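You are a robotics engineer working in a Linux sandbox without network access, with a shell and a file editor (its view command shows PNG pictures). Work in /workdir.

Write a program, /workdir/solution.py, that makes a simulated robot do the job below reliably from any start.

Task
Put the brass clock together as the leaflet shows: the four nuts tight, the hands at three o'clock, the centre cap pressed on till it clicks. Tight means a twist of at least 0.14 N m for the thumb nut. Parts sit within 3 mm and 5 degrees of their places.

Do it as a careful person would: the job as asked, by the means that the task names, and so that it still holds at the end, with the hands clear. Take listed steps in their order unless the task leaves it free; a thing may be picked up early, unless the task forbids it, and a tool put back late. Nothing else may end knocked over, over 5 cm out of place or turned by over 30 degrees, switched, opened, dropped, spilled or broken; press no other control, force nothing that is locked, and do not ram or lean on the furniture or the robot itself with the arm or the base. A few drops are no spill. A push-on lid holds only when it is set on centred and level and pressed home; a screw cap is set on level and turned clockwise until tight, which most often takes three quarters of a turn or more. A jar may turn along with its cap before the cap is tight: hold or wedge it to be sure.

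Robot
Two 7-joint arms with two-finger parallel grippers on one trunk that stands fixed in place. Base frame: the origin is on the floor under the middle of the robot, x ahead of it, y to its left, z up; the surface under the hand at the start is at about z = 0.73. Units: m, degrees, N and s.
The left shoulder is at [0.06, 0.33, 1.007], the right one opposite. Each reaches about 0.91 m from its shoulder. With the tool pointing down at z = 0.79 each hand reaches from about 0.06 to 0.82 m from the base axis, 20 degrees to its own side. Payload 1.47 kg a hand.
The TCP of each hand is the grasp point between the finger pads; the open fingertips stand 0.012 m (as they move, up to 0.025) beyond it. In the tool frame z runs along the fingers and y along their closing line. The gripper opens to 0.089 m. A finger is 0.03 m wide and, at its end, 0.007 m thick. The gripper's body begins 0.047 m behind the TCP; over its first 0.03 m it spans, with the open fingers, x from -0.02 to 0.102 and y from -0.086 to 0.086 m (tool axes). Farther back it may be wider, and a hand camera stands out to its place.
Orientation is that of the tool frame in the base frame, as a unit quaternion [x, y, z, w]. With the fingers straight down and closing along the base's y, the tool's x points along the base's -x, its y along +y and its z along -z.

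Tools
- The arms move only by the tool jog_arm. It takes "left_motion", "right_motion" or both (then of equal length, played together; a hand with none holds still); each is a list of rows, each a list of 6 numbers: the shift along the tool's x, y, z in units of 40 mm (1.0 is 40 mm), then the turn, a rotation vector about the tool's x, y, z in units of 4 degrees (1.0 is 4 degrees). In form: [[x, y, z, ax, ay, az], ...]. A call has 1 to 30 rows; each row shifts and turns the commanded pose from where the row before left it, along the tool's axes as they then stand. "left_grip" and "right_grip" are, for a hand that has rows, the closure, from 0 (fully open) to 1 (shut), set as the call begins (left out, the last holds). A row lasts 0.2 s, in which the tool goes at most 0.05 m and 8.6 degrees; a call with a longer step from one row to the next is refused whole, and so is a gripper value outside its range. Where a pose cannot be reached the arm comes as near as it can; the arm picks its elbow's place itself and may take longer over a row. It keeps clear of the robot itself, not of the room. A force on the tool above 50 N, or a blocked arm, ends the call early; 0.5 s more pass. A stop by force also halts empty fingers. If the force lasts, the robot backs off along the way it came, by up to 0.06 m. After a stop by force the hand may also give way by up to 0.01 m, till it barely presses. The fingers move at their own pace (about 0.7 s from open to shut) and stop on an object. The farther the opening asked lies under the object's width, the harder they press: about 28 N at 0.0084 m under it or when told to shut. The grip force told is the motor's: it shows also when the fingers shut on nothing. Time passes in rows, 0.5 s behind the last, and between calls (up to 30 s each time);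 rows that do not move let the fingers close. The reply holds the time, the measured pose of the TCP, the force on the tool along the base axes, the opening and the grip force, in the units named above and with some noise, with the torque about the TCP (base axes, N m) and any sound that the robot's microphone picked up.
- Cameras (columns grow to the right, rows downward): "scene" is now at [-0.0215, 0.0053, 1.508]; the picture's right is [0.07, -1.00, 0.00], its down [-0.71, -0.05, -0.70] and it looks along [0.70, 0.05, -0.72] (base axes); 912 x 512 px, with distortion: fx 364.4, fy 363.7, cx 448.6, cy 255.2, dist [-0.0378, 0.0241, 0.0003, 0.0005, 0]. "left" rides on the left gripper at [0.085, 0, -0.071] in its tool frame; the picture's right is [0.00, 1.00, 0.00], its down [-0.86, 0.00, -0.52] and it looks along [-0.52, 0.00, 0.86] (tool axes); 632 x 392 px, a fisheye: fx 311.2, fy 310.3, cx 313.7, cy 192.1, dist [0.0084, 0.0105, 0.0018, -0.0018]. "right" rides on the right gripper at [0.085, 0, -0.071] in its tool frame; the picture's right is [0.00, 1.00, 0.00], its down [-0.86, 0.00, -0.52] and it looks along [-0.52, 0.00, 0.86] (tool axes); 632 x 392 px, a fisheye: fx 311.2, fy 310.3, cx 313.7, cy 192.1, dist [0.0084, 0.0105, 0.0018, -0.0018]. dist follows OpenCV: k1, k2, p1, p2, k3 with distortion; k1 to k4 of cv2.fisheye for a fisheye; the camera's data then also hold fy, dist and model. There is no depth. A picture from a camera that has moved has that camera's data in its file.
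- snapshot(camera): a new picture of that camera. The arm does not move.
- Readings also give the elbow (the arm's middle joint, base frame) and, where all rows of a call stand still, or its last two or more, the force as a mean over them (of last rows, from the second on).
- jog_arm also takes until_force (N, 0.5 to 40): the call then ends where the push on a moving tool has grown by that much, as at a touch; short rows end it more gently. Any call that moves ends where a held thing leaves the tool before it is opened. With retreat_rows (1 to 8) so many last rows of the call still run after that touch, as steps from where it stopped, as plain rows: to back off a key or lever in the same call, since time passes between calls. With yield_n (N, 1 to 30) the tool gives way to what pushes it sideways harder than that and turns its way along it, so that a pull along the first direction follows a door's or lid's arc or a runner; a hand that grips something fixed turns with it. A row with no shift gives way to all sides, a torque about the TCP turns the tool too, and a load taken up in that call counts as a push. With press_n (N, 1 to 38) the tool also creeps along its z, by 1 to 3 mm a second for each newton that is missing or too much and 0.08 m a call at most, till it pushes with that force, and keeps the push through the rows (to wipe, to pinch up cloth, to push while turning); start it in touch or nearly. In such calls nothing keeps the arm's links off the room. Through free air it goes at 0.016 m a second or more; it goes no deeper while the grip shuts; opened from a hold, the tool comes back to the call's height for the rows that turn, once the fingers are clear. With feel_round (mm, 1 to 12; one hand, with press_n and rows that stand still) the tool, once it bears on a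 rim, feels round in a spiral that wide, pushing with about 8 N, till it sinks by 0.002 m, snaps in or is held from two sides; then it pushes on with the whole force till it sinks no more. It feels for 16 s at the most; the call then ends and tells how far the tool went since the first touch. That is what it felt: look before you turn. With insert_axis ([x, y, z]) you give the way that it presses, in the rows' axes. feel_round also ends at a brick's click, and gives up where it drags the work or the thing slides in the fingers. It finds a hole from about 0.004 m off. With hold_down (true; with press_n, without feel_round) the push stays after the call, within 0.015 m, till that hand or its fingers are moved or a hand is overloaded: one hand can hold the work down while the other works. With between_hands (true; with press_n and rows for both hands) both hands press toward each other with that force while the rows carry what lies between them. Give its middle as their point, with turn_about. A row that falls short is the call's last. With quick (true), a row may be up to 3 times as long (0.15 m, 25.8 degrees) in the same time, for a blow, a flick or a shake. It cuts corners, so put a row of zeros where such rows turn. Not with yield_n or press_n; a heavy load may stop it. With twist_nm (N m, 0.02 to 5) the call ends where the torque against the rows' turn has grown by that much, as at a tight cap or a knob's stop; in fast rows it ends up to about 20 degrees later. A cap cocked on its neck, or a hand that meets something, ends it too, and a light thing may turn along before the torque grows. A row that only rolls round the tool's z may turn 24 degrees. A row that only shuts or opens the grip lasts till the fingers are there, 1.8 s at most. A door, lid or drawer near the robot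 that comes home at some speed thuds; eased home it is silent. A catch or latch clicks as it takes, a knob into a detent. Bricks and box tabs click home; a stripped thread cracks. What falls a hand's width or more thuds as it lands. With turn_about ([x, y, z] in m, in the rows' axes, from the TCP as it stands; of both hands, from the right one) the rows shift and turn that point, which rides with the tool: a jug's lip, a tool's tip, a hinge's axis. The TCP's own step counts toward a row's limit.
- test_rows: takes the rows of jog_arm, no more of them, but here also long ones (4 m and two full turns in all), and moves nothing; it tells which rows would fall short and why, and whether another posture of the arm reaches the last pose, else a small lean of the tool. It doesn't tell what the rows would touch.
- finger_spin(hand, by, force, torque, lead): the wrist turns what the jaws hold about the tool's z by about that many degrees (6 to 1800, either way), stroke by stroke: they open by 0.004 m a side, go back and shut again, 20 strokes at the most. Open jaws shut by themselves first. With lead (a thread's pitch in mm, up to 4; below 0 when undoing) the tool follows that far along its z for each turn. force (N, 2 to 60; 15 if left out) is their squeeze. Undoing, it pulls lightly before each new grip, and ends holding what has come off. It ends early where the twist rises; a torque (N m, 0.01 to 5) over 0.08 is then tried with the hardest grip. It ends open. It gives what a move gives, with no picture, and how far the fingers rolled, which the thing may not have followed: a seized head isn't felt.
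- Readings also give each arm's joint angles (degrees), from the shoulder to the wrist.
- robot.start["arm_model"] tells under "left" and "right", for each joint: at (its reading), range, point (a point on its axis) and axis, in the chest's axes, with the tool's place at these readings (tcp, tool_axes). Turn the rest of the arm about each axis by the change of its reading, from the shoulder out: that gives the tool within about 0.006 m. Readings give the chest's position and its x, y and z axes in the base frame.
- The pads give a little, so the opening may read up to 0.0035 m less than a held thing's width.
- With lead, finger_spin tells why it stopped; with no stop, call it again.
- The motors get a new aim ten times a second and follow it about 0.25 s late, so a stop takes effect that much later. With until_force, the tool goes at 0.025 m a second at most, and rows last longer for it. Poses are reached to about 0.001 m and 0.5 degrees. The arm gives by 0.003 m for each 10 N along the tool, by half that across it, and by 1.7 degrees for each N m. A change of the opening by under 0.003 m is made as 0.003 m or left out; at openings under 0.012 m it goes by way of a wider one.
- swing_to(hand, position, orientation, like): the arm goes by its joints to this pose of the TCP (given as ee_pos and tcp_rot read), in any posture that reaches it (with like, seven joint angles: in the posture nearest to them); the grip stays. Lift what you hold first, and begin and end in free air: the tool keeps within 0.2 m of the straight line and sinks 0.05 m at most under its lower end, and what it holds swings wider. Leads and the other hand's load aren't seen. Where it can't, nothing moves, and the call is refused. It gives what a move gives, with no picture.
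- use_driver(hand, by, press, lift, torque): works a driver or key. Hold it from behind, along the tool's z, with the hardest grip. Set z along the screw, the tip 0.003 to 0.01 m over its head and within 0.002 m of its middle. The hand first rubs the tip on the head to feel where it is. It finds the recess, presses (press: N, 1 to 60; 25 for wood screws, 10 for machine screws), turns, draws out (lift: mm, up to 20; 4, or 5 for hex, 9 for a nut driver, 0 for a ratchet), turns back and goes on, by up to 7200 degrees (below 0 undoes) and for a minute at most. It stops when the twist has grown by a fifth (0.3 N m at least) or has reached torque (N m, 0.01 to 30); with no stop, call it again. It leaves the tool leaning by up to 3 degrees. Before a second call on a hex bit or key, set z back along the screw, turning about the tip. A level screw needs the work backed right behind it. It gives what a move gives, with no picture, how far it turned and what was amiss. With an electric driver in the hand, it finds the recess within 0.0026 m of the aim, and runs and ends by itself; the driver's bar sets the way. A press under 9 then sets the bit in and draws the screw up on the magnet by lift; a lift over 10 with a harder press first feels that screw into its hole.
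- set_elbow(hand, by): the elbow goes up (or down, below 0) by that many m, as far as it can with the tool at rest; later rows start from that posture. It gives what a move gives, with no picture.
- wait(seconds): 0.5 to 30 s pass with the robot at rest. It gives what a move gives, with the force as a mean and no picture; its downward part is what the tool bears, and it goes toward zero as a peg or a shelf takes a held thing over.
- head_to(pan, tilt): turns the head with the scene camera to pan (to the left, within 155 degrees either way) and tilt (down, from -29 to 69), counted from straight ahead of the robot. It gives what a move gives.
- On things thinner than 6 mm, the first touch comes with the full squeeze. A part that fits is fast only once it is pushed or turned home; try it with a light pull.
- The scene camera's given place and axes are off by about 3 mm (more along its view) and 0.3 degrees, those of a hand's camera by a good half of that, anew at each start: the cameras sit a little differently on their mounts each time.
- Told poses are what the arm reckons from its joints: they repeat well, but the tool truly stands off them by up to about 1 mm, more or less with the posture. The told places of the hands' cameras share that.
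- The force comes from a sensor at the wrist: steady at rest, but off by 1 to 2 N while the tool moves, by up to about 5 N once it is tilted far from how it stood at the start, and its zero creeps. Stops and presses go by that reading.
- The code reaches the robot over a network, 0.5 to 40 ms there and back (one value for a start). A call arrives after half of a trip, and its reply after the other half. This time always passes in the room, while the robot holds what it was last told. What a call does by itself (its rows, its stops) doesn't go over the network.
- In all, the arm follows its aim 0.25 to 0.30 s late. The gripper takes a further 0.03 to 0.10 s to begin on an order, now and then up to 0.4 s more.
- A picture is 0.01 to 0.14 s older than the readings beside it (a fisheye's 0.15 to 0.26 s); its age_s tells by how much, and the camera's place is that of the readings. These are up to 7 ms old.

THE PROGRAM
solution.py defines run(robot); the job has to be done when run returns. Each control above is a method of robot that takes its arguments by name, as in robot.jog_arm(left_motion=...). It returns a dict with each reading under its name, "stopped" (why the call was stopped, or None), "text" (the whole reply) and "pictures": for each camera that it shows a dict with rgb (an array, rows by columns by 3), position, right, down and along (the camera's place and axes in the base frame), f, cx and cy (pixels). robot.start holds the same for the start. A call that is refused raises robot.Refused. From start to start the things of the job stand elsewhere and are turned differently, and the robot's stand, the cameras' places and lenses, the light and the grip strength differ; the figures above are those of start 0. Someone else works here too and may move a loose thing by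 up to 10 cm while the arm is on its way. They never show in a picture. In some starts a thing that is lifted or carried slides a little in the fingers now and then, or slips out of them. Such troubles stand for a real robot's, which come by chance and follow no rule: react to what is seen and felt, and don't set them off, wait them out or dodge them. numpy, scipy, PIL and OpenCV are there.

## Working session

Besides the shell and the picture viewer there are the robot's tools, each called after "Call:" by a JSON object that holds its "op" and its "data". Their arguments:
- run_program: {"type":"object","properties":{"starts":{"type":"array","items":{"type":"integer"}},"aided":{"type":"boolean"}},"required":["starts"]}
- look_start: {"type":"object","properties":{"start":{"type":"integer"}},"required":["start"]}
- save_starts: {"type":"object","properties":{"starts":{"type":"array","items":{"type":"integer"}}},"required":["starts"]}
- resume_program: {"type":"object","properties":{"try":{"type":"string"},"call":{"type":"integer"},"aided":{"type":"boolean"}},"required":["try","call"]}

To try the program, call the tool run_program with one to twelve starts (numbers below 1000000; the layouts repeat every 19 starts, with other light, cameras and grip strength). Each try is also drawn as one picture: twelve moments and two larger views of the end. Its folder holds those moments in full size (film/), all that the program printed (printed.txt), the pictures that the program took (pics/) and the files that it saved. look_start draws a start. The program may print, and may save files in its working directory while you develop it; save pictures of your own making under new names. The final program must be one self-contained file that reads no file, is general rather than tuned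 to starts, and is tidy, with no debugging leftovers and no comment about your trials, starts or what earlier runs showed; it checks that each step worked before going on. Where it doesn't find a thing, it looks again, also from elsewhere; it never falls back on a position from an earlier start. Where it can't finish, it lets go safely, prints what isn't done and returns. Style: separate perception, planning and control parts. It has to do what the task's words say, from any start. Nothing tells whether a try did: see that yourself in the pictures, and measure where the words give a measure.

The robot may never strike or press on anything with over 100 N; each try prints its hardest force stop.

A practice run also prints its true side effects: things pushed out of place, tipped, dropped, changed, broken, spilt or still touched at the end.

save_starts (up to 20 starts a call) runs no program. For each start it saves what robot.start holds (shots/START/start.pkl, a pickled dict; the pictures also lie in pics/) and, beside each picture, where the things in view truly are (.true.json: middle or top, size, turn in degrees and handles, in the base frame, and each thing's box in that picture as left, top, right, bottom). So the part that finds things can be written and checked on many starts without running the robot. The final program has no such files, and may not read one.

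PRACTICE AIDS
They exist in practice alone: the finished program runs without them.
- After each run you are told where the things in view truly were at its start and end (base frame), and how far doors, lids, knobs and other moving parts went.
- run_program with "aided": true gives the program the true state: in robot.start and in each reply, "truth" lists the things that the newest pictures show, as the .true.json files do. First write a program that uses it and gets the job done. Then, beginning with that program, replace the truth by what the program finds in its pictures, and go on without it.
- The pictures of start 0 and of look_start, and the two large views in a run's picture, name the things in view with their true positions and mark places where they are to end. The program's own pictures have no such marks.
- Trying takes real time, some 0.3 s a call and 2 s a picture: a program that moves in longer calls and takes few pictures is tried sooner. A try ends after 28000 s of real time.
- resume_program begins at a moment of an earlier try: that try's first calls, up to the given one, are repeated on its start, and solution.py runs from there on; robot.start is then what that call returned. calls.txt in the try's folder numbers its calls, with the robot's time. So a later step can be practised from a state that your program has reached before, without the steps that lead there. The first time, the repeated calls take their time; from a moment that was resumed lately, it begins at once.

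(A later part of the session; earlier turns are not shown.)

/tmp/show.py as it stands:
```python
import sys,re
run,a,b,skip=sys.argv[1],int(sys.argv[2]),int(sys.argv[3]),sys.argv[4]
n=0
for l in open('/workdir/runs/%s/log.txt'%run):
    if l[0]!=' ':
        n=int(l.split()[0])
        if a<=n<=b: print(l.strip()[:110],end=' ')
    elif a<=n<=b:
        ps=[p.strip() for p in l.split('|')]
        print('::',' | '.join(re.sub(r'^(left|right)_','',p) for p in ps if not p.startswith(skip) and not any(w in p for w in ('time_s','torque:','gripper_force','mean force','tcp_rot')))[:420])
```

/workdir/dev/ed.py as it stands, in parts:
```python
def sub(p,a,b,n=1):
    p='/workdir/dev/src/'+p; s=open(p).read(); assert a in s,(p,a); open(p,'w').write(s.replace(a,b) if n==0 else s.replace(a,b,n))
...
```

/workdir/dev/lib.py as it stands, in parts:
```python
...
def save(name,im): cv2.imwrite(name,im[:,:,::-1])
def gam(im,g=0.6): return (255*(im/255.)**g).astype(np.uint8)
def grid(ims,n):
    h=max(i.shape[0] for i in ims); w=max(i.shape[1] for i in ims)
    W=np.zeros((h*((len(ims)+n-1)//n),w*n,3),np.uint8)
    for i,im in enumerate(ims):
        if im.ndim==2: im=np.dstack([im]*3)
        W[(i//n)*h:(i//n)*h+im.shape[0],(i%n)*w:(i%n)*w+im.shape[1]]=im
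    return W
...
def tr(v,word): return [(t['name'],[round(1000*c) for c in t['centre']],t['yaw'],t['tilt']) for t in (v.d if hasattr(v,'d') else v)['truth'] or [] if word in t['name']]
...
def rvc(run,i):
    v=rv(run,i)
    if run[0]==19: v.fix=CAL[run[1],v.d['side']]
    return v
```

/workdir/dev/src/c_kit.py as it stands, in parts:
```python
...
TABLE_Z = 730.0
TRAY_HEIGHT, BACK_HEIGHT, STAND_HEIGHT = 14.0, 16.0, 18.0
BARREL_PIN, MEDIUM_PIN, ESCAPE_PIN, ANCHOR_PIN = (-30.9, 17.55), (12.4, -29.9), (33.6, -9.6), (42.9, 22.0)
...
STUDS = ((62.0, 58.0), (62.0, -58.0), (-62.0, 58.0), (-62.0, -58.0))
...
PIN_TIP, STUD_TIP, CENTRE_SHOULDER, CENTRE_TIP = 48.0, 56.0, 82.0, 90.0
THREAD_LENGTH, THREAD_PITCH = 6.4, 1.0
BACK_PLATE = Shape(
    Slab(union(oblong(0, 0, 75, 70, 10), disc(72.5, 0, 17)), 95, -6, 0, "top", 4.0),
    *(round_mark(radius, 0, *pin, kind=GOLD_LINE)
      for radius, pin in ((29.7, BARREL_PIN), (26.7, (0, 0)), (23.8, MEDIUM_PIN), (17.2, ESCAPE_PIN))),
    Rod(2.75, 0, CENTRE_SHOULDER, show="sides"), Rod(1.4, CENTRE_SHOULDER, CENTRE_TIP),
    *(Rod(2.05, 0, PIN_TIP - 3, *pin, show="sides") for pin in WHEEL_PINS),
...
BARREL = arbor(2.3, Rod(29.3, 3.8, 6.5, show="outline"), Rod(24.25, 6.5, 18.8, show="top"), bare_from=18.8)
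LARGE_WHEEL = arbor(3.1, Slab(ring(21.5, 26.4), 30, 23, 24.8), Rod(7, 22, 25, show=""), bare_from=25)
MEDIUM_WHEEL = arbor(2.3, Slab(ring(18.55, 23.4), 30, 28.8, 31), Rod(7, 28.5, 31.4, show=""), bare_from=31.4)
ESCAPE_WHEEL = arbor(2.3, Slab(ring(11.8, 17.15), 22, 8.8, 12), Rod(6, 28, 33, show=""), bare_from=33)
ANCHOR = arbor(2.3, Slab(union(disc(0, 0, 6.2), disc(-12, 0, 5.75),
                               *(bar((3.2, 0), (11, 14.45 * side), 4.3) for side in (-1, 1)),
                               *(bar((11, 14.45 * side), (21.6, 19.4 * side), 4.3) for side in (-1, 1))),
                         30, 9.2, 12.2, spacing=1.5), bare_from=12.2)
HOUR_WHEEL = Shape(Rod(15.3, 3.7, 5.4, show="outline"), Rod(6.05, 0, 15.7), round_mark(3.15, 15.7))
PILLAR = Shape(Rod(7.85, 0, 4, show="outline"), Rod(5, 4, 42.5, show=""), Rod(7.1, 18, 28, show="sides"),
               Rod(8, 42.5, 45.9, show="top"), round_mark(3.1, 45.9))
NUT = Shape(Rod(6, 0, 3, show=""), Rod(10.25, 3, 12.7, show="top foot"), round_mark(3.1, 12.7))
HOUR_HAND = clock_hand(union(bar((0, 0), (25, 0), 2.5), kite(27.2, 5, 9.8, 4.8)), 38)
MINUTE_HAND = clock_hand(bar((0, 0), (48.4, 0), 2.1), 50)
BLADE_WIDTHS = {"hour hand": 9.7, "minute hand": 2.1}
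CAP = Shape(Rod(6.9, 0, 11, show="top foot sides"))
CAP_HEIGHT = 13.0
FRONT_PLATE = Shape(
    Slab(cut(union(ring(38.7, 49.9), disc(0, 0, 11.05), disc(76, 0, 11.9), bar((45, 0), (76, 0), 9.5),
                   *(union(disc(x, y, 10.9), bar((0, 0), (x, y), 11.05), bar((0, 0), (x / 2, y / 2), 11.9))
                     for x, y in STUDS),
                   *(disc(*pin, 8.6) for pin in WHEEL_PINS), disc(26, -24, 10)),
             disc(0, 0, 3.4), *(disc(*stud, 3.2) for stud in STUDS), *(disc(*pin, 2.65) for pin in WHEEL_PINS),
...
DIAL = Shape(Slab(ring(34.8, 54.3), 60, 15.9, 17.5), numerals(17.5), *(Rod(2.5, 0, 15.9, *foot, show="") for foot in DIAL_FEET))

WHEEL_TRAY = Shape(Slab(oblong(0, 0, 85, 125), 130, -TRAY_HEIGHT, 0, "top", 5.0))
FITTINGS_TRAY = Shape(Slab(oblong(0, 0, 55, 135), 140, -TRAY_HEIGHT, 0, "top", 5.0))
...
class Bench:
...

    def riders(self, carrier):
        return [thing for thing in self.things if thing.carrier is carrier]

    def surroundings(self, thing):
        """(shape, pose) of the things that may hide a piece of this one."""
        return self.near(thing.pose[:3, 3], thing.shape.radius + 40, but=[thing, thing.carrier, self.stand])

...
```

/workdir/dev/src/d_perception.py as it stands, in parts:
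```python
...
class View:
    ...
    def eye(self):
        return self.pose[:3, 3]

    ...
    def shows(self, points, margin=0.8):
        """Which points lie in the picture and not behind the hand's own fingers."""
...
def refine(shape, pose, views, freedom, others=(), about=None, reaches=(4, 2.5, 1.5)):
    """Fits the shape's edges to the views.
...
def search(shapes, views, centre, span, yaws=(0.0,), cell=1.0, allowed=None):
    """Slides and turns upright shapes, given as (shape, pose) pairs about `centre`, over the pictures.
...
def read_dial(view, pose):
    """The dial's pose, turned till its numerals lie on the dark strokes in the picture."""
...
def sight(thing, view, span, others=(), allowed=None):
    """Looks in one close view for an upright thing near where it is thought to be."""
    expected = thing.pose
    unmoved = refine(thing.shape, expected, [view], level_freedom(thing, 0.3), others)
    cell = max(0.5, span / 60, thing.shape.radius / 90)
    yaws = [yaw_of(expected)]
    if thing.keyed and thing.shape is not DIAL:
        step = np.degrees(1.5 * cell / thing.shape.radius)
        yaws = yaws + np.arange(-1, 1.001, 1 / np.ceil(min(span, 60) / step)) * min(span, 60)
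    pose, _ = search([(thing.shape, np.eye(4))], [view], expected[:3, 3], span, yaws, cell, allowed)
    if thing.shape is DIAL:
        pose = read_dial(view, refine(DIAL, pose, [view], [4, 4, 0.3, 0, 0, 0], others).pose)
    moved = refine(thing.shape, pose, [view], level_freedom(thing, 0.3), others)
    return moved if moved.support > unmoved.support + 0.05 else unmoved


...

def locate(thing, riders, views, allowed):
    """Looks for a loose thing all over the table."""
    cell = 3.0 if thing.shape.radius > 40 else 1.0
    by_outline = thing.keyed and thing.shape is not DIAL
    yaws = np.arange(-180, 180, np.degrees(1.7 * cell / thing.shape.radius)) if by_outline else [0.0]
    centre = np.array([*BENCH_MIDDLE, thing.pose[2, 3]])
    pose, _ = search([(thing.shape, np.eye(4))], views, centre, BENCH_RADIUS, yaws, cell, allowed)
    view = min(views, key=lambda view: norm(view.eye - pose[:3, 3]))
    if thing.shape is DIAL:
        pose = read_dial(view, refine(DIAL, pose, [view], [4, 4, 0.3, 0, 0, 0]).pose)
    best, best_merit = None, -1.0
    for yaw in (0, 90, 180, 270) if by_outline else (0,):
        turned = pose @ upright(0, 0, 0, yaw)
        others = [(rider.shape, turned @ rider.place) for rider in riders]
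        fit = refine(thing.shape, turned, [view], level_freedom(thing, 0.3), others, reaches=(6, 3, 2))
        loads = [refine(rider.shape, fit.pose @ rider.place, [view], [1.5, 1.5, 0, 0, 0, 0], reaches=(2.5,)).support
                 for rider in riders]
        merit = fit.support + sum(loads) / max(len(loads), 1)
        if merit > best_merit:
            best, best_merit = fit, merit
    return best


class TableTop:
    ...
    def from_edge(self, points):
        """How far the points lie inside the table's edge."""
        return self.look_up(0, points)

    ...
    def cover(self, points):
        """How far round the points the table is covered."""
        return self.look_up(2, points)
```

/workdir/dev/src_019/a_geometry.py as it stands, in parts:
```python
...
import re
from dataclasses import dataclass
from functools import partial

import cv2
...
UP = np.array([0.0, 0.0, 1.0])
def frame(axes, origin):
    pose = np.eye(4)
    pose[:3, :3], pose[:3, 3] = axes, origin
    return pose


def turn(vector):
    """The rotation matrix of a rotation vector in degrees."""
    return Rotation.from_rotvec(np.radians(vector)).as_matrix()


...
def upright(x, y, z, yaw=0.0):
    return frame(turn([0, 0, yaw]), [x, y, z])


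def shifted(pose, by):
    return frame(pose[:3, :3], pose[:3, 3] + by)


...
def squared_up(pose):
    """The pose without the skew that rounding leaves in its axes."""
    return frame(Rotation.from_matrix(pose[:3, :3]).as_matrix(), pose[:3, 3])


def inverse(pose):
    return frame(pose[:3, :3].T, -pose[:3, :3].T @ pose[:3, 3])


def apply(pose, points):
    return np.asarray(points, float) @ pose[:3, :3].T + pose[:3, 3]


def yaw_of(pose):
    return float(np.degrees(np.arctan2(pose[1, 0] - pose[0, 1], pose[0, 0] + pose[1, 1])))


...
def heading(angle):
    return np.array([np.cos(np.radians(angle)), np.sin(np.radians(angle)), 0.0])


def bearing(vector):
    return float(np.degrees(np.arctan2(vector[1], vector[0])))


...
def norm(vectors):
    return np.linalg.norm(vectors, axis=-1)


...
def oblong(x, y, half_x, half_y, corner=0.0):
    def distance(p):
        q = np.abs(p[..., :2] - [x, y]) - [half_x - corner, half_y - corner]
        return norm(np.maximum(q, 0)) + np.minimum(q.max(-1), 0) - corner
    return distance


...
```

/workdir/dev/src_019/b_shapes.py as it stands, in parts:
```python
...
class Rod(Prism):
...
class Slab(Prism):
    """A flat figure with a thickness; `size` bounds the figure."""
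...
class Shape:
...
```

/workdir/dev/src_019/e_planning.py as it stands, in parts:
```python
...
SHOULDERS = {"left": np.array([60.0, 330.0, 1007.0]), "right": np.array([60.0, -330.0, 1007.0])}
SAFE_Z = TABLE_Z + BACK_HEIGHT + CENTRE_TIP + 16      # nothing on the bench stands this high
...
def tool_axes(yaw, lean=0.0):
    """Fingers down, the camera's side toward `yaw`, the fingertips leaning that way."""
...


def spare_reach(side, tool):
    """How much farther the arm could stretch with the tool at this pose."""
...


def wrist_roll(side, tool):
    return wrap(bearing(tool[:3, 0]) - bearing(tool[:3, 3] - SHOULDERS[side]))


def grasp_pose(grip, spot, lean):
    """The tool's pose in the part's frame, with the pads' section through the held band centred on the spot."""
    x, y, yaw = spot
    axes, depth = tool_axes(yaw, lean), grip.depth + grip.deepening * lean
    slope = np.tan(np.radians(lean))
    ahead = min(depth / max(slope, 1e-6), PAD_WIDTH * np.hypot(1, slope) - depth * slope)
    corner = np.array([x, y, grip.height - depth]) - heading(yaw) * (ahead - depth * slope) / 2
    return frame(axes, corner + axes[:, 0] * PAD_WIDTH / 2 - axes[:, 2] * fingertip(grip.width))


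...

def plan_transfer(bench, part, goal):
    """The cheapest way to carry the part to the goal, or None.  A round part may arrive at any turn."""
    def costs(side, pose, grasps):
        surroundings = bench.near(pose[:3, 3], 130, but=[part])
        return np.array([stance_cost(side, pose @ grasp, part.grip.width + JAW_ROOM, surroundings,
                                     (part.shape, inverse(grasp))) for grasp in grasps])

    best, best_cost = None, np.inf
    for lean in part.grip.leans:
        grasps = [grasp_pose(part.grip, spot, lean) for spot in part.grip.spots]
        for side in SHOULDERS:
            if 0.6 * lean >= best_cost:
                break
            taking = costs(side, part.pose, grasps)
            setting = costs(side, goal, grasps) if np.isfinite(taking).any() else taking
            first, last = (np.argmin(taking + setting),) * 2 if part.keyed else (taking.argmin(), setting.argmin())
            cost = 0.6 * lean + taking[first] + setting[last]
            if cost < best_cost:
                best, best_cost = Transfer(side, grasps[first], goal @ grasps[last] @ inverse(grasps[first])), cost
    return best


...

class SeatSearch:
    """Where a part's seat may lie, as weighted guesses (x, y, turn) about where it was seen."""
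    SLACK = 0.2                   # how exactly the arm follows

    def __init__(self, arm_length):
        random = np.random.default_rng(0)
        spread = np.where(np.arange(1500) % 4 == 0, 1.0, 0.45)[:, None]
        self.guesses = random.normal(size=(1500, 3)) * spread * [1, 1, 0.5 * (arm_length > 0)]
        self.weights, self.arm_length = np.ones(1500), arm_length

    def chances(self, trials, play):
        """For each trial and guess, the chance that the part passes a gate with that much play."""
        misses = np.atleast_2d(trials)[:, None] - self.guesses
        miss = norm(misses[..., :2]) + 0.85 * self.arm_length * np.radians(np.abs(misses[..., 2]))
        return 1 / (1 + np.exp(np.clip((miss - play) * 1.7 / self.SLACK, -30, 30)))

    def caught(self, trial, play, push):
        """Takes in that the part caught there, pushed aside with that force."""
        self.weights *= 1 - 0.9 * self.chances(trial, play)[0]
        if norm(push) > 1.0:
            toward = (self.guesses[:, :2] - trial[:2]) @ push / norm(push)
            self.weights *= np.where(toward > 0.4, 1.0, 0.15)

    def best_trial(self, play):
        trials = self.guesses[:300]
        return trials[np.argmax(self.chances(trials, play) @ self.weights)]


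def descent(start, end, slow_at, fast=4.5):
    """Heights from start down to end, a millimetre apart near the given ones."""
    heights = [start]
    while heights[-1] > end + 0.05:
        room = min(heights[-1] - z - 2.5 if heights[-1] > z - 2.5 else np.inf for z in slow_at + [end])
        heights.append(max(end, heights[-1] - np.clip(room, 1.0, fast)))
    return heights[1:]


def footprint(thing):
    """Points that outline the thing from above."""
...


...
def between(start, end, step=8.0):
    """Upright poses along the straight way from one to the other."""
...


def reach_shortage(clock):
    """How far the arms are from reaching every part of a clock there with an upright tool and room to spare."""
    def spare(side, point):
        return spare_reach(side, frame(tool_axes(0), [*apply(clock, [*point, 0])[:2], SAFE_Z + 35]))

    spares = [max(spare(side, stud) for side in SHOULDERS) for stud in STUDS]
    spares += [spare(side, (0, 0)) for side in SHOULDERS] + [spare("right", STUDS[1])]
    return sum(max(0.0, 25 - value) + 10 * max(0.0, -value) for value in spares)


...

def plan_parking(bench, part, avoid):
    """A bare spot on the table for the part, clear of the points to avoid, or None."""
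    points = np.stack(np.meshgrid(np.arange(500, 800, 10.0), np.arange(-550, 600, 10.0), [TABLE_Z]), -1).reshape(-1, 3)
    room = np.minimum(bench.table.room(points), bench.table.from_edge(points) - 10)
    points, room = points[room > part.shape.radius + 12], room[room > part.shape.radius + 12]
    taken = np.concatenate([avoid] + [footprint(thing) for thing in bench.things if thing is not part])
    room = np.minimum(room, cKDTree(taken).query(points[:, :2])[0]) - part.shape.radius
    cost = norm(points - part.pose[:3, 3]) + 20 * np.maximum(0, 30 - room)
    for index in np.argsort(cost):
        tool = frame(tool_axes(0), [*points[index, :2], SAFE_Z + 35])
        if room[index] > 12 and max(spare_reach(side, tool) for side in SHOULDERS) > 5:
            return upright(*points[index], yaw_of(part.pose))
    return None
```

```bash
cd /workdir; awk '/take dial/{p=1} /take hour hand/{p=0} p' runs/019_start4/notes.txt | cut -c1-150 | grep -v "insert" | head -30; grep -n "c53[3-9] \|c54[0-9] \|c55[0-9] \|c56[0-9] " runs/019_start11/notes.txt | cut -c1-170; python /tmp/show.py 019_start11 534 537 right
cat > /tmp/a.py <<'E'
exec(open('/workdir/dev/lib.py').read())
ims=[gam(rvc((19,4),90).rgb),gam(rvc((19,4),91).rgb),gam(rvc((19,11),76).rgb),gam(rvc((19,11),79).rgb)]
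print(tr(rvc((19,4),91),''))
save('pics/a.png',grid(ims,2))
E
python /tmp/a.py
```

```text
c515 v79 take dial right yaw 30 lean 18 (846.46 -305.51 729.41 yaw 0.43) s0.98 n370 [-3.41 -0.16 0.03]
c523 v80   gripped w 20.8 off [0.50 -0.30 -0.80] F [0.30 0.60 2.90] (846.76 -305.79 729.45 yaw 0.28) s0.50 n271 moved [0.30 -0.28 0.07]
c523 v80   in hand [-3.55 43.93 22.02] plan [-3.06 43.20 21.34]
c528 v81   hold 0.18 unmoved 0.14 ref 0.50 258 [-0.34 0.04 1.04] [-0.26 -1.32 0.12]
c528 v81   clock (618.43 3.27 746.16 yaw 1.77) s0.82 n504 [0.13 -0.14 0.16]
c532 v82   hold 0.23 unmoved 0.20 ref 0.50 260 [-0.34 0.28 0.64] [-0.21 0.96 0.19]
c532 v82   clock (618.61 3.31 745.96 yaw 1.77) s0.74 n399 [0.19 0.04 -0.04]
c567 v82 SETBACK the dial does not go on
c569 v82 LOST dial (618.99 3.10 804.01 yaw 1.68)
c586 v86 find dial (994.00 176.00 730.00 yaw 0.00) s0.00 n0 was (618.99 3.10 730.00 yaw 1.68)
c586 v86 SETBACK no arm can carry the dial
c588 v86 SETBACK no arm can carry the dial
c590 v86 SETBACK no arm can carry the dial
c592 v86 SETBACK no arm can carry the dial
c592 v86 GAVE UP dial
c601 v87 take hour wheel left yaw 1 lean 0 (607.58 283.18 745.24 yaw -28.55) s0.91 n108 [-0.71 0.04 0.03]
c609 v88   gripped w 12.0 off [-0.67 -0.63 0.54] F [0.60 -0.10 0.20] (608.38 283.85 745.20 yaw -28.55) s0.86 n43 moved [0.80 0.67 -0.01]
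c609 v88   in hand [1.60 0.13 20.06] plan [0.00 0.00 20.60]
c614 v89   hold 0.91 unmoved 0.93 ref 0.86 43 [-0.43 0.09 0.40] [0.02 -0.47 0.00]
c614 v89   clock (624.42 -1.85 746.17 yaw 2.17) s0.59 n638 [5.80 -5.16 0.17]
c618 v90   hold 0.93 unmoved 0.93 ref 0.86 43 [-0.42 0.05 0.42] [0.03 -0.34 0.00]
c618 v90   clock (624.28 -1.90 746.19 yaw 2.26) s0.59 n582 [-0.14 -0.05 0.19]
c653 v90 SETBACK the hour wheel does not go on
c659 v91   hold 0.91 unmoved 0.93 ref 0.86 43 [0.03 0.02 0.02] [-0.00 0.33 0.00]
c659 v91   clock (624.00 -1.95 746.23 yaw 2.23) s0.61 n584 [-0.29 -0.05 0.23]
c663 v92   hold 0.93 unmoved 0.91 ref 0.86 43 [-0.53 0.03 0.65] [0.03 0.24 0.00]
c663 v92   clock (624.30 -2.06 746.06 yaw 2.23) s0.65 n584 [0.31 -0.10 0.06]
c698 v92 SETBACK the hour wheel does not go on
c704 v93   hold 0.91 unmoved 0.91 ref 0.86 43 [-0.34 0.08 0.42] [0.01 0.33 0.00]
c704 v93   clock (623.96 -1.92 746.28 yaw 2.23) s0.58 n582 [-0.34 0.13 0.28]
193:c534 v75   gripped w 21.2 off [0.62 0.05 0.64] F [-0.20 0.10 0.50] (584.76 -112.46 743.22 yaw -0.78) s0.89 n62 moved [-0.13 0.33 0.06]
194:c534 v75   in hand [-0.96 -0.15 20.50] plan [-0.00 -0.00 21.20]
195:c536 v75   SOUND heard: thud
196:c536 v75 SETBACK the left arm was stopped: stopped in row 7 (left hand): the held thing left the tool; the commanded pose is now the measured one
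197:c537 v75 LOST nut 1 (583.97 -112.19 853.40 yaw -0.78)
198:c551 v79 find nut 1 (699.47 59.38 730.01 yaw -0.00) s0.47 n75 was (583.97 -112.19 730.00 yaw -0.78)
199:c551 v79 SETBACK no arm can carry the nut 1
200:c553 v79 SETBACK no arm can carry the nut 1
201:c555 v79 SETBACK no arm can carry the nut 1
202:c557 v79 SETBACK no arm can carry the nut 1
203:c557 v79 GAVE UP nut 1
204:c563 v79 == done tighten nut 1 t=847
205:c566 v80 take nut 2 right yaw 29 lean 0 (584.49 -157.91 743.18 yaw -0.78) s0.88 n73 [1.32 -0.79 0.02]
534 snapshot {'camera': 'left'} :: taken
535 jog_arm {'left_motion': 7} :: ee_pos: [0.5846, -0.1129, 0.8029] | force: [0.0, 0.3, 0.1] | grip_width: 0.0212 | joint angles: [31.6, 55.6, 15.2, 61.8, -14.0, 64.2, 0.5]
536 jog_arm {'left_motion': 7} :: ee_pos: [0.5846, -0.113, 0.8825] | force: [-0.3, 0.1, 0.7] | grip_width: 0.0 | joint angles: [32.1, 51.5, 15.7, 55.7, -12.8, 74.1, -0.4] | heard: thud | stopped in row 7 (left hand): the held thing left the tool; the commanded pose is now the measured one
537 wait {'seconds': 0.5} :: ee_pos: [0.5845, -0.113, 0.8822] | force: [-0.2, 0.4, 0.5] | grip_width: 0.0 | joint angles: [32.1, 51.6, 15.7, 55.6, -12.8, 74.2, -0.4]
[('clock back plate', [632, -1, 783], -88.0, 0), ('spring barrel', [592, 15, 769], -141.0, 0), ('escape wheel', [658, -10, 769], -141.0, 0), ('clock anchor', [666, 19, 769], -102.0, 0), ('large clock wheel', [624, -2, 769], -142.0, 0), ('medium clock wheel', [637, -31, 769], -155.0, 0), ('hour wheel', [595, -33, 859], -64.0, 1), ('clock pillar', [684, 58, 769], -81.0, 0), ('clock pillar', [688, -58, 769], -96.0, 0), ('clock pillar', [560, 54, 769], -82.0, 0), ('clock pillar', [564, -62, 769], -81.0, 0), ('hour hand', [648, -294, 748], -90.0, 0), ('minute hand', [654, -335, 748], -90.0, 0), ('clock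 front plate', [632, -2, 796], -88.0, 0), ('clock dial', [604, -4, 803], -104.0, 4), ('thumb nut', [609, -110, 750], -90.0, 0)]
```

View /workdir/pics/a.png

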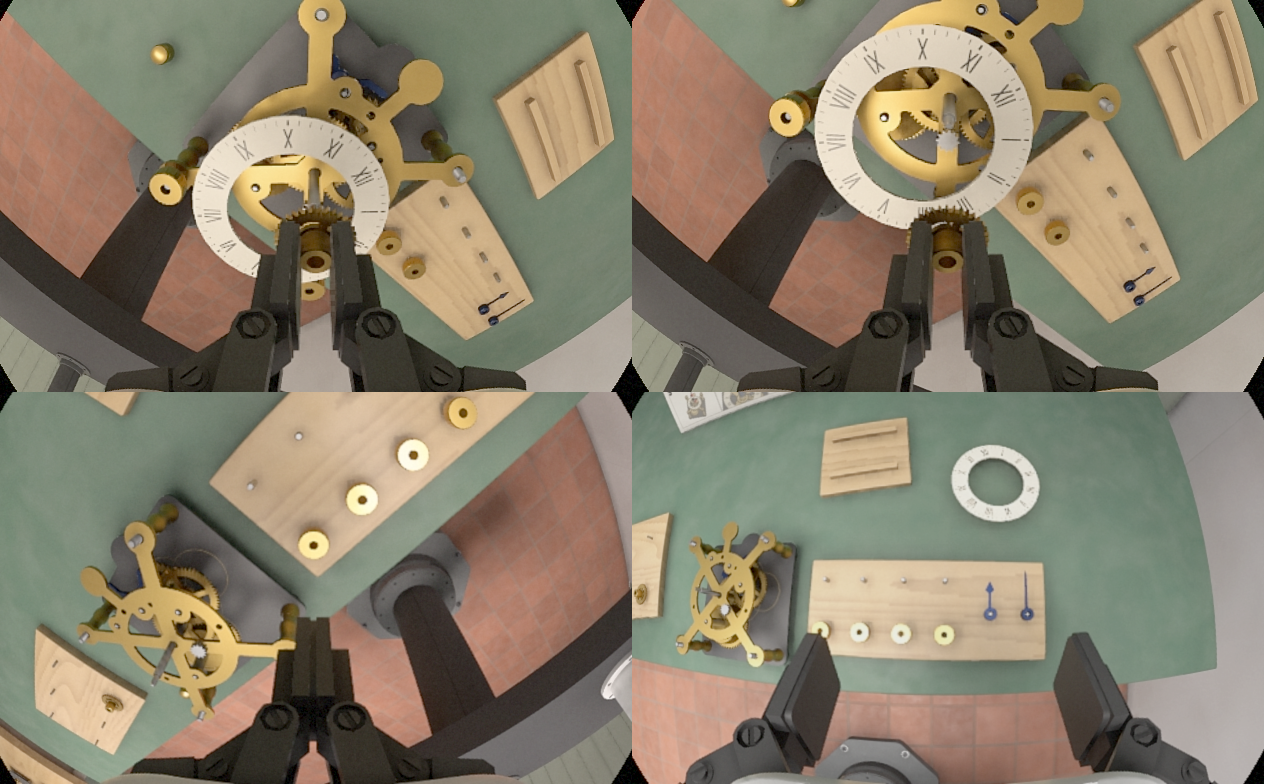

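```bash
cd /workdir; cp -r dev/src dev/src_020; cat dev/ed.py; cat > /tmp/e.py <<'E'
exec(open('/workdir/dev/ed.py').read())
sub('a_geometry','from dataclasses import dataclass\nfrom functools import partial\n','from dataclasses import dataclass, field, replace\nfrom functools import partial\nfrom itertools import islice\n')
sub('c_kit','BLADE_WIDTHS = {"hour hand": 9.7, "minute hand": 2.1}\n','')
between('c_kit','WHEEL_TRAY = Shape','    def riders(self','''WHEEL_SLOTS = ((-48.5, 87), (-48.5, 0.3), (44, 90), (44, -5), (44, -90), (-48.5, -79.5))
PILLAR_SLOTS = tuple((28, 112.5 - 45 * i) for i in range(4))
NUT_SLOTS = tuple((-30, 112.5 - 45 * i) for i in range(4))
HAND_SLOTS = ((-6.5, -71), (-6.5, -112))


def tray(half_x, half_y, pegs):
    return Shape(Slab(oblong(0, 0, half_x, half_y), half_y + 5, -TRAY_HEIGHT, 0, "top", 5.0),
                 *(Rod(2, 0, 11, *peg, show="") for peg in pegs))


WHEEL_TRAY = tray(85, 125, WHEEL_SLOTS)
FITTINGS_TRAY = tray(55, 135, PILLAR_SLOTS + HAND_SLOTS)
STAND = Shape(Slab(oblong(0, 0, 55, 60), 65, -STAND_HEIGHT, -8, "", 5.0))


@dataclass
class Grip:
    """Where the jaws may take a part, in its frame."""
    width: float
    height: float                 # of the middle of the band that is held
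    depth: float                  # of the fingers' lowest corner under that
    spots: tuple = tuple((0.0, 0.0, yaw) for yaw in range(-180, 180, 15))
    leans: tuple = (0, 6, 12, 18, 24, 30)
    deeper: tuple = ()            # more depth for the first of the leans

    def fits(self, opening):
        """Whether jaws that stand this wide can be holding the part."""
        return 0.7 * self.width < opening < self.width + 3


@dataclass(eq=False)
class Thing:
    """Something on the bench.  It rides on its carrier: a tray, the clock, an arm, or None for the table."""
    name: str
    shape: Shape
    carrier: object = None
    place: np.ndarray = None      # its pose in the carrier's frame
    keyed: bool = False           # whether its turn about the upright matters
    grip: Grip = None
    seat: np.ndarray = None       # its pose in the finished clock
    gates: tuple = ()             # heights over the seat at which it meets a pin's end or a hole
    handle: Grip = None           # where it is led, to turn it on its pin
    base: float = 0.0             # the height of its frame when it stands on the table
    core: float = 0.0             # how far round its middle it hides the table
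    origin: tuple = None          # the carrier and place that it was last taken from
    clarity: float = 0.0          # the support with which it was then seen in the jaws
    misses: list = field(default_factory=list)      # where it has since been sought in vain

    @property
    def pose(self):
        return self.place if self.carrier is None else self.carrier.pose @ self.place

    def put(self, pose, carrier=None):
        self.carrier, self.place = carrier, squared_up(pose if carrier is None else inverse(carrier.pose) @ pose)


class Bench:
    """What is known of the things on the table."""

    def __init__(self):
        def loose(name, shape, base=0.0, **more):
            return Thing(name, shape, None, upright(0, 0, TABLE_Z + base), base=base, **more)

        def wheel(name, shape, slot, pin, band, gates=(PIN_TIP,)):
            return Thing(name, shape, self.wheel_tray, upright(*slot, 0), False, Grip(9, *band), upright(*pin, 0), gates)

        def hand(name, shape, slot, height, yaw, blade):
            return Thing(name, shape, self.fittings_tray, upright(*slot, 0), True, Grip(14, 5, 3.2, ((0, 0, 0), (0, 0, 180))),
                         upright(0, 0, height, yaw), on_centre(height), Grip(blade, 1.1, 1.6, ((33, 0, 0), (33, 0, 180)), (0,)))

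        def on_centre(height):
            return CENTRE_TIP - height, CENTRE_SHOULDER - height

        self.wheel_tray = loose("wheel tray", WHEEL_TRAY, TRAY_HEIGHT, keyed=True, core=70)
        self.fittings_tray = loose("fittings tray", FITTINGS_TRAY, TRAY_HEIGHT, keyed=True, core=45)
        self.trays = [self.wheel_tray, self.fittings_tray]
        self.stand = loose("stand", STAND, STAND_HEIGHT, keyed=True)
        self.clock = loose("back plate", BACK_PLATE, BACK_HEIGHT, keyed=True, grip=Grip(5, 70, 12), core=42)
        self.anchor = Thing("anchor", ANCHOR, self.wheel_tray, upright(*WHEEL_SLOTS[0], 0, -90), True, Grip(9, 35, 10),
                            upright(*ANCHOR_PIN, 0, bearing(np.subtract(ESCAPE_PIN, ANCHOR_PIN))), (PIN_TIP,),
                            Grip(9, 40, 5, leans=(0, 12)))
        self.wheels = [self.anchor,
                       wheel("escape wheel", ESCAPE_WHEEL, WHEEL_SLOTS[1], ESCAPE_PIN, (40, 5)),
                       wheel("barrel", BARREL, WHEEL_SLOTS[2], BARREL_PIN, (34, 11)),
                       wheel("large wheel", LARGE_WHEEL, WHEEL_SLOTS[3], (0, 0), (36, 8.5), on_centre(0)),
                       wheel("medium wheel", MEDIUM_WHEEL, WHEEL_SLOTS[4], MEDIUM_PIN, (39.5, 6))]
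        self.pillars = [Thing(f"pillar {i + 1}", PILLAR, self.fittings_tray, upright(*PILLAR_SLOTS[i], 0), False,
                              Grip(15.4, 38, 14), upright(*stud, 0), (STUD_TIP, 49)) for i, stud in enumerate(STUDS)]
        spoke = bearing(STUDS[0])
        self.front = Thing("front plate", FRONT_PLATE, None, self.stand.pose, True,
                           Grip(11.6, 1.5, 4.5, ((*16.8 * heading(spoke)[:2], spoke),), (25, 29, 33)),
                           upright(0, 0, 46), (*on_centre(46), STUD_TIP - 46, 6, PIN_TIP - 46))
        self.nuts = [Thing(f"nut {i + 1}", NUT, self.fittings_tray, upright(*NUT_SLOTS[i], 0), False, Grip(22, 8.3, 4),
                           upright(*stud, 49), (THREAD_LENGTH + 2, THREAD_LENGTH)) for i, stud in enumerate(STUDS)]
        rim = tuple((*43.2 * heading(at)[:2], at + side) for at in range(0, 360, 15) for side in (-90, 90))
        self.dial = loose("dial", DIAL, keyed=True, grip=Grip(21.4, 16.7, 4.5, rim, (0, 6, 12, 24, 30, 36), (0, 2.5, 5.2)),
                          seat=upright(0, 0, 44.5), gates=(4.5,))
        self.hour_wheel = Thing("hour wheel", HOUR_WHEEL, self.wheel_tray, upright(*WHEEL_SLOTS[5], 0), False,
                                Grip(12, 11.5, 4.8), upright(0, 0, 49), on_centre(49))
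        self.hands = [hand("hour hand", HOUR_HAND, HAND_SLOTS[0], 65, -90, 9.7),
                      hand("minute hand", MINUTE_HAND, HAND_SLOTS[1], 73, 0, 2.1)]
        self.cap = loose("cap", CAP, grip=Grip(14, 6.5, 4), seat=upright(0, 0, 81), gates=on_centre(81)[:1])
        self.parts = [*self.wheels, *self.pillars, self.front, *self.nuts, self.dial, self.hour_wheel,
                      *self.hands, self.cap]
        self.things = [*self.trays, self.clock, self.stand, *self.parts]
        self.table = None

    def seat_of(self, part):
        return self.clock.pose @ part.seat

''')
sub('c_kit','''    def surroundings(self, thing):''','''    def fitted(self, but=()):
        """(shape, pose) of the parts on the clock."""
        return [(part.shape, part.pose) for part in self.riders(self.clock) if part not in but]

    def surroundings(self, thing):''')

# planning
sub('e_planning','''    axes, depth = tool_axes(yaw, lean), grip.depth + grip.deepening * lean
''','''    axes, depth = tool_axes(yaw, lean), grip.depth + dict(zip(grip.leans, grip.deeper)).get(lean, 0.0)
''')
sub('e_planning','''def wrist_roll(side''','''def upright_reach(side, point):
    """The spare reach of that arm with an upright tool over the point."""
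    return spare_reach(side, frame(tool_axes(0), [*point[:2], SAFE_Z + 35]))


def best_placed(point):
    """The arm that reaches the point most easily."""
    return max(SHOULDERS, key=lambda side: upright_reach(side, point))


def wrist_roll(side''')
sub('e_planning','''def plan_transfer(bench, part, goal):
    """The cheapest way to carry the part to the goal, or None.  A round part may arrive at any turn."""''','''def plan_transfer(bench, part, goal, leans=None):
    """The cheapest way to carry the part to the goal, or None.  A round part may arrive at any turn."""''')
sub('e_planning','for lean in part.grip.leans:','for lean in leans or part.grip.leans:')
between('e_planning','class SeatSearch','def descent','')
between('e_planning','    def spare(side, point):','    return sum(max(0.0, 25','''    studs = apply(clock, np.pad(STUDS, ((0, 0), (0, 1))))
    spares = [upright_reach(best_placed(stud), stud) for stud in studs]
    spares += [upright_reach(side, clock[:3, 3]) for side in SHOULDERS] + [upright_reach("right", studs[1])]
''')
s=open('/workdir/dev/src/e_planning.py').read()
s=s[:s.index('def plan_parking')]+'''def plan_parking(bench, part, avoid, sides):
    """Bare spots on the table for the part, the best first: clear of the points to avoid, and in reach of one of those arms."""
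    points = np.stack(np.meshgrid(np.arange(500, 800, 10.0), np.arange(-550, 600, 10.0), [TABLE_Z]), -1).reshape(-1, 3)
    taken = cKDTree(np.concatenate([avoid] + [footprint(thing) for thing in bench.things if thing is not part]))
    room = np.min([bench.table.room(points), bench.table.from_edge(points) - 12, taken.query(points[:, :2])[0]], axis=0)
    room -= part.shape.radius
    for index in np.argsort(norm(points - part.pose[:3, 3]) + 20 * np.maximum(0, 30 - room)):
        if room[index] > 12 and max(upright_reach(side, points[index]) for side in sides) > 5:
            yield upright(*points[index], yaw_of(part.pose))


'''
open('/workdir/dev/src/e_planning.py','w').write(s)

# perception
between('d_perception','def locate(','    if thing.shape is DIAL:\n        pose = read_dial(view, refine(DIAL, pose, [view], [4, 4, 0.3, 0, 0, 0]).pose)','''def locate(thing, riders, views, centre, span, allowed):
    """Looks for a loose thing, at any turn, on the level of `centre` and within `span` of it."""
    cell = 3.0 if thing.shape.radius > 52 else 1.0
    by_outline = thing.keyed and thing.shape is not DIAL
    yaws = np.arange(-180, 180, np.degrees(1.7 * cell / thing.shape.radius)) if by_outline else [0.0]
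    pose, _ = search([(thing.shape, np.eye(4))], views, centre, span, yaws, cell, allowed)
    cloud = apply(pose, thing.shape.cloud)
    view = max(views, key=lambda view: view.shows(cloud).mean() / norm(view.eye - pose[:3, 3]))
''')
sub('d_perception','''def locate(''','''def sight_on_seat(part, view, others):
    """Measures how a part sits that has been set on its pin: its height above all."""
    fits = [refine(part.shape, shifted(part.pose, rise * UP), [view], [0.3, 0.3, 3, 0, 0, 4 * part.keyed], others)
            for rise in (0, *part.gates)]
    return max(fits, key=lambda fit: fit.support + 0.1 * (fit is fits[0]))


def locate(''')
s=open('/workdir/dev/src/d_perception.py').read()
s+='''def free_places(table, sought, taken, tray=None):
    """A test for the points, on the table or on a tray, where the thing sought may stand clear of the points taken."""
    covered = cKDTree(np.concatenate([np.zeros((1, 2)), *taken]))

    def allowed(points):
        if tray is None:
            free = (table.from_edge(points) > 4) & (table.cover(points) >= sought.core)
        else:
            free = tray.shape.solids[0].figure(apply(inverse(tray.pose), points)) < 0
        free[free] = covered.query(points[free][:, :2], distance_upper_bound=8)[0] > 7
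        return free
    return allowed


'''
open('/workdir/dev/src/d_perception.py','w').write(s)
E
python /tmp/e.py; grep -n "feel_round" -A1 runs/020_start11/log.txt | grep -o "the [a-z]* tool went.*\|force: [^|]*" | head -30; grep "FEEL" runs/020_start11/notes.txt | cut -c1-400
```

```text
def sub(p,a,b,n=1):
    p='/workdir/dev/src/'+p; s=open(p).read(); assert a in s,(p,a); open(p,'w').write(s.replace(a,b) if n==0 else s.replace(a,b,n))
def between(p,a,b,new):
    p='/workdir/dev/src/'+p; s=open(p).read(); i=s.index(a); j=s.index(b,i) if b else len(s); open(p,'w').write(s[:i]+new+s[j:])
force: [0.4, 0.2, 5.6] 
force: [0.48, -0.05, 4.86] 
force: 27.9 
force: [0.4, 0.6, 0.1] 
force: [0.35, 0.52, 0.25] 
force: 0.0 
the left tool went since the first touch: [-0.008, 0.0013, -0.0011]
force: [-0.4, 0.2, 1.2] 
force: [-1.41, 0.56, 1.96] 
force: 28.3 
force: [0.3, 0.4, 0.4] 
force: [0.36, 0.47, 0.52] 
force: 0.0 
the left tool went since the first touch: [-0.002, 0.0011, -0.0484] | stopped in row 2 (left hand): it sank and bears again, or is held from two sides; the commanded pose is now the measured one
force: [-0.4, 0.0, -0.1] 
force: [-0.4, -0.07, 1.65] 
force: 27.7 
force: [0.4, 0.5, 0.3] 
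force: [0.39, 0.43, 0.4] 
force: 0.2 
the left tool went since the first touch: [-0.0014, -0.0009, -0.0796]
force: [-0.7, -0.1, 1.1] 
force: [-0.67, -0.56, 5.45] 
force: 28.1 
force: [0.4, 0.4, 0.3] 
force: [0.41, 0.39, 0.4] 
force: 0.2 
the left tool went since the first touch: [-0.0009, 0.0002, -0.0001] | stopped in row 2 (left hand): it sank and bears again, or is held from two sides; the commanded pose is now the measured one
force: [-0.4, 0.3, 0.3] 
force: [-0.44, 0.24, 0.32] 
c231 v37   FEEL [-8.97 1.36 -1.15] [0.03 -0.41 0.22] [0.40 0.20 5.60] 21.6s 10.00 ["left joints allow a turn about the tool's z of: [210.0, -180.0]", 'the left tool went since the first touch: [-0.008, 0.0013, -0.0011]']
c264 v43   FEEL [-1.19 0.24 -0.11] [-0.88 -0.76 -0.46] [-0.40 0.20 1.20] 6.2s 10.00 ["left joints allow a turn about the tool's z of: [210.0, -200.0]", 'the left tool went since the first touch: [-0.002, 0.0011, -0.0484]', 'stopped in row 2 (left hand): it sank and bears again, or is held from two sides; the commanded pose is now the measured one']
c297 v49   FEEL [-0.75 -0.14 2.27] [1.04 -0.02 0.28] [-0.40 0.00 -0.10] 10.8s 10.00 ["left joints allow a turn about the tool's z of: [200.0, -190.0]", 'the left tool went since the first touch: [-0.0014, -0.0009, -0.0796]']
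c299 v49   FEEL [-1.35 0.06 -0.33] [-0.32 -0.75 0.22] [-0.70 -0.10 1.10] 7.2s 10.00 ["left joints allow a turn about the tool's z of: [200.0, -190.0]", 'the left tool went since the first touch: [-0.0009, 0.0002, -0.0001]', 'stopped in row 2 (left hand): it sank and bears again, or is held from two sides; the commanded pose is now the measured one']
c405 v68   FEEL [-0.13 0.93 3.22] [0.11 -0.76 -0.04] [0.10 0.00 1.00] 5.6s 10.80 ["right joints allow a turn about the tool's z of: [230.0, -200.0]", 'the right tool went since the first touch: [-0.0005, -0.0006, -0.0329]', 'stopped in row 2 (right hand): it sank and bears again, or is held from two sides; the commanded pose is now the measured one']
c407 v68   FEEL [-2.03 -1.07 -0.78] [-0.05 -1.40 0.17] [0.10 0.60 0.50] 9.3s 10.80 ["right joints allow a turn about the tool's z of: [240.0, -210.0]", 'the right tool went since the first touch: [-0.002, -0.0019, -0.004]', 'stopped in row 2 (right hand): it sank and bears again, or is held from two sides; the commanded pose is now the measured one']
c458 v78   FEEL [-4.04 -1.54 -2.12] [-1.06 0.21 0.99] [3.90 1.20 5.00] 17.4s 21.60 ["right joints allow a turn about the tool's z of: [130.0, -250.0]", 'the right tool went since the first touch: [-0.0036, -0.0021, -0.0011]']
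c493 v84   FEEL [-2.27 0.07 31.94] [-0.41 -1.21 0.11] [0.10 0.40 0.40] 5.0s 12.30 ["left joints allow a turn about the tool's z of: [260.0, -120.0]", 'the left tool went since the first touch: [-0.0024, 0.0018, -0.0007]', 'stopped in row 2 (left hand): it sank and bears again, or is held from two sides; the commanded pose is now the measured one']
c495 v84   FEEL [-1.17 -0.03 -1.06] [-0.12 0.57 -0.26] [2.00 0.50 0.30] 8.8s 12.00 ["left joints allow a turn about the tool's z of: [270.0, -120.0]", 'the left tool went since the first touch: [0.0007, -0.0001, -0.0002]', 'stopped in row 2 (left hand): it sank and bears again, or is held from two sides; the commanded pose is now the measured one']Traceback (most recent call last):
  File "/tmp/e.py", line 2, in <module>
    sub('a_geometry','from dataclasses import dataclass\nfrom functools import partial\n','from dataclasses import dataclass, field, replace\nfrom functools import partial\nfrom itertools import islice\n')
    ~~~^^^^^^^^^^^^^^^^^^^^^^^^^^^^^^^^^^^^^^^^^^^^^^^^^^^^^^^^^^^^^^^^^^^^^^^^^^^^^^^^^^^^^^^^^^^^^^^^^^^^^^^^^^^^^^^^^^^^^^^^^^^^^^^^^^^^^^^^^^^^^^^^^^^^^^^^^^^^^^^^^^^^^^^^^^^^^^^^^^^^^^^^^^^^^^^^^^^^^^
  File "<string>", line 2, in sub
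FileNotFoundError: [Errno 2] No such file or directory: '/workdir/dev/src/a_geometry'
```

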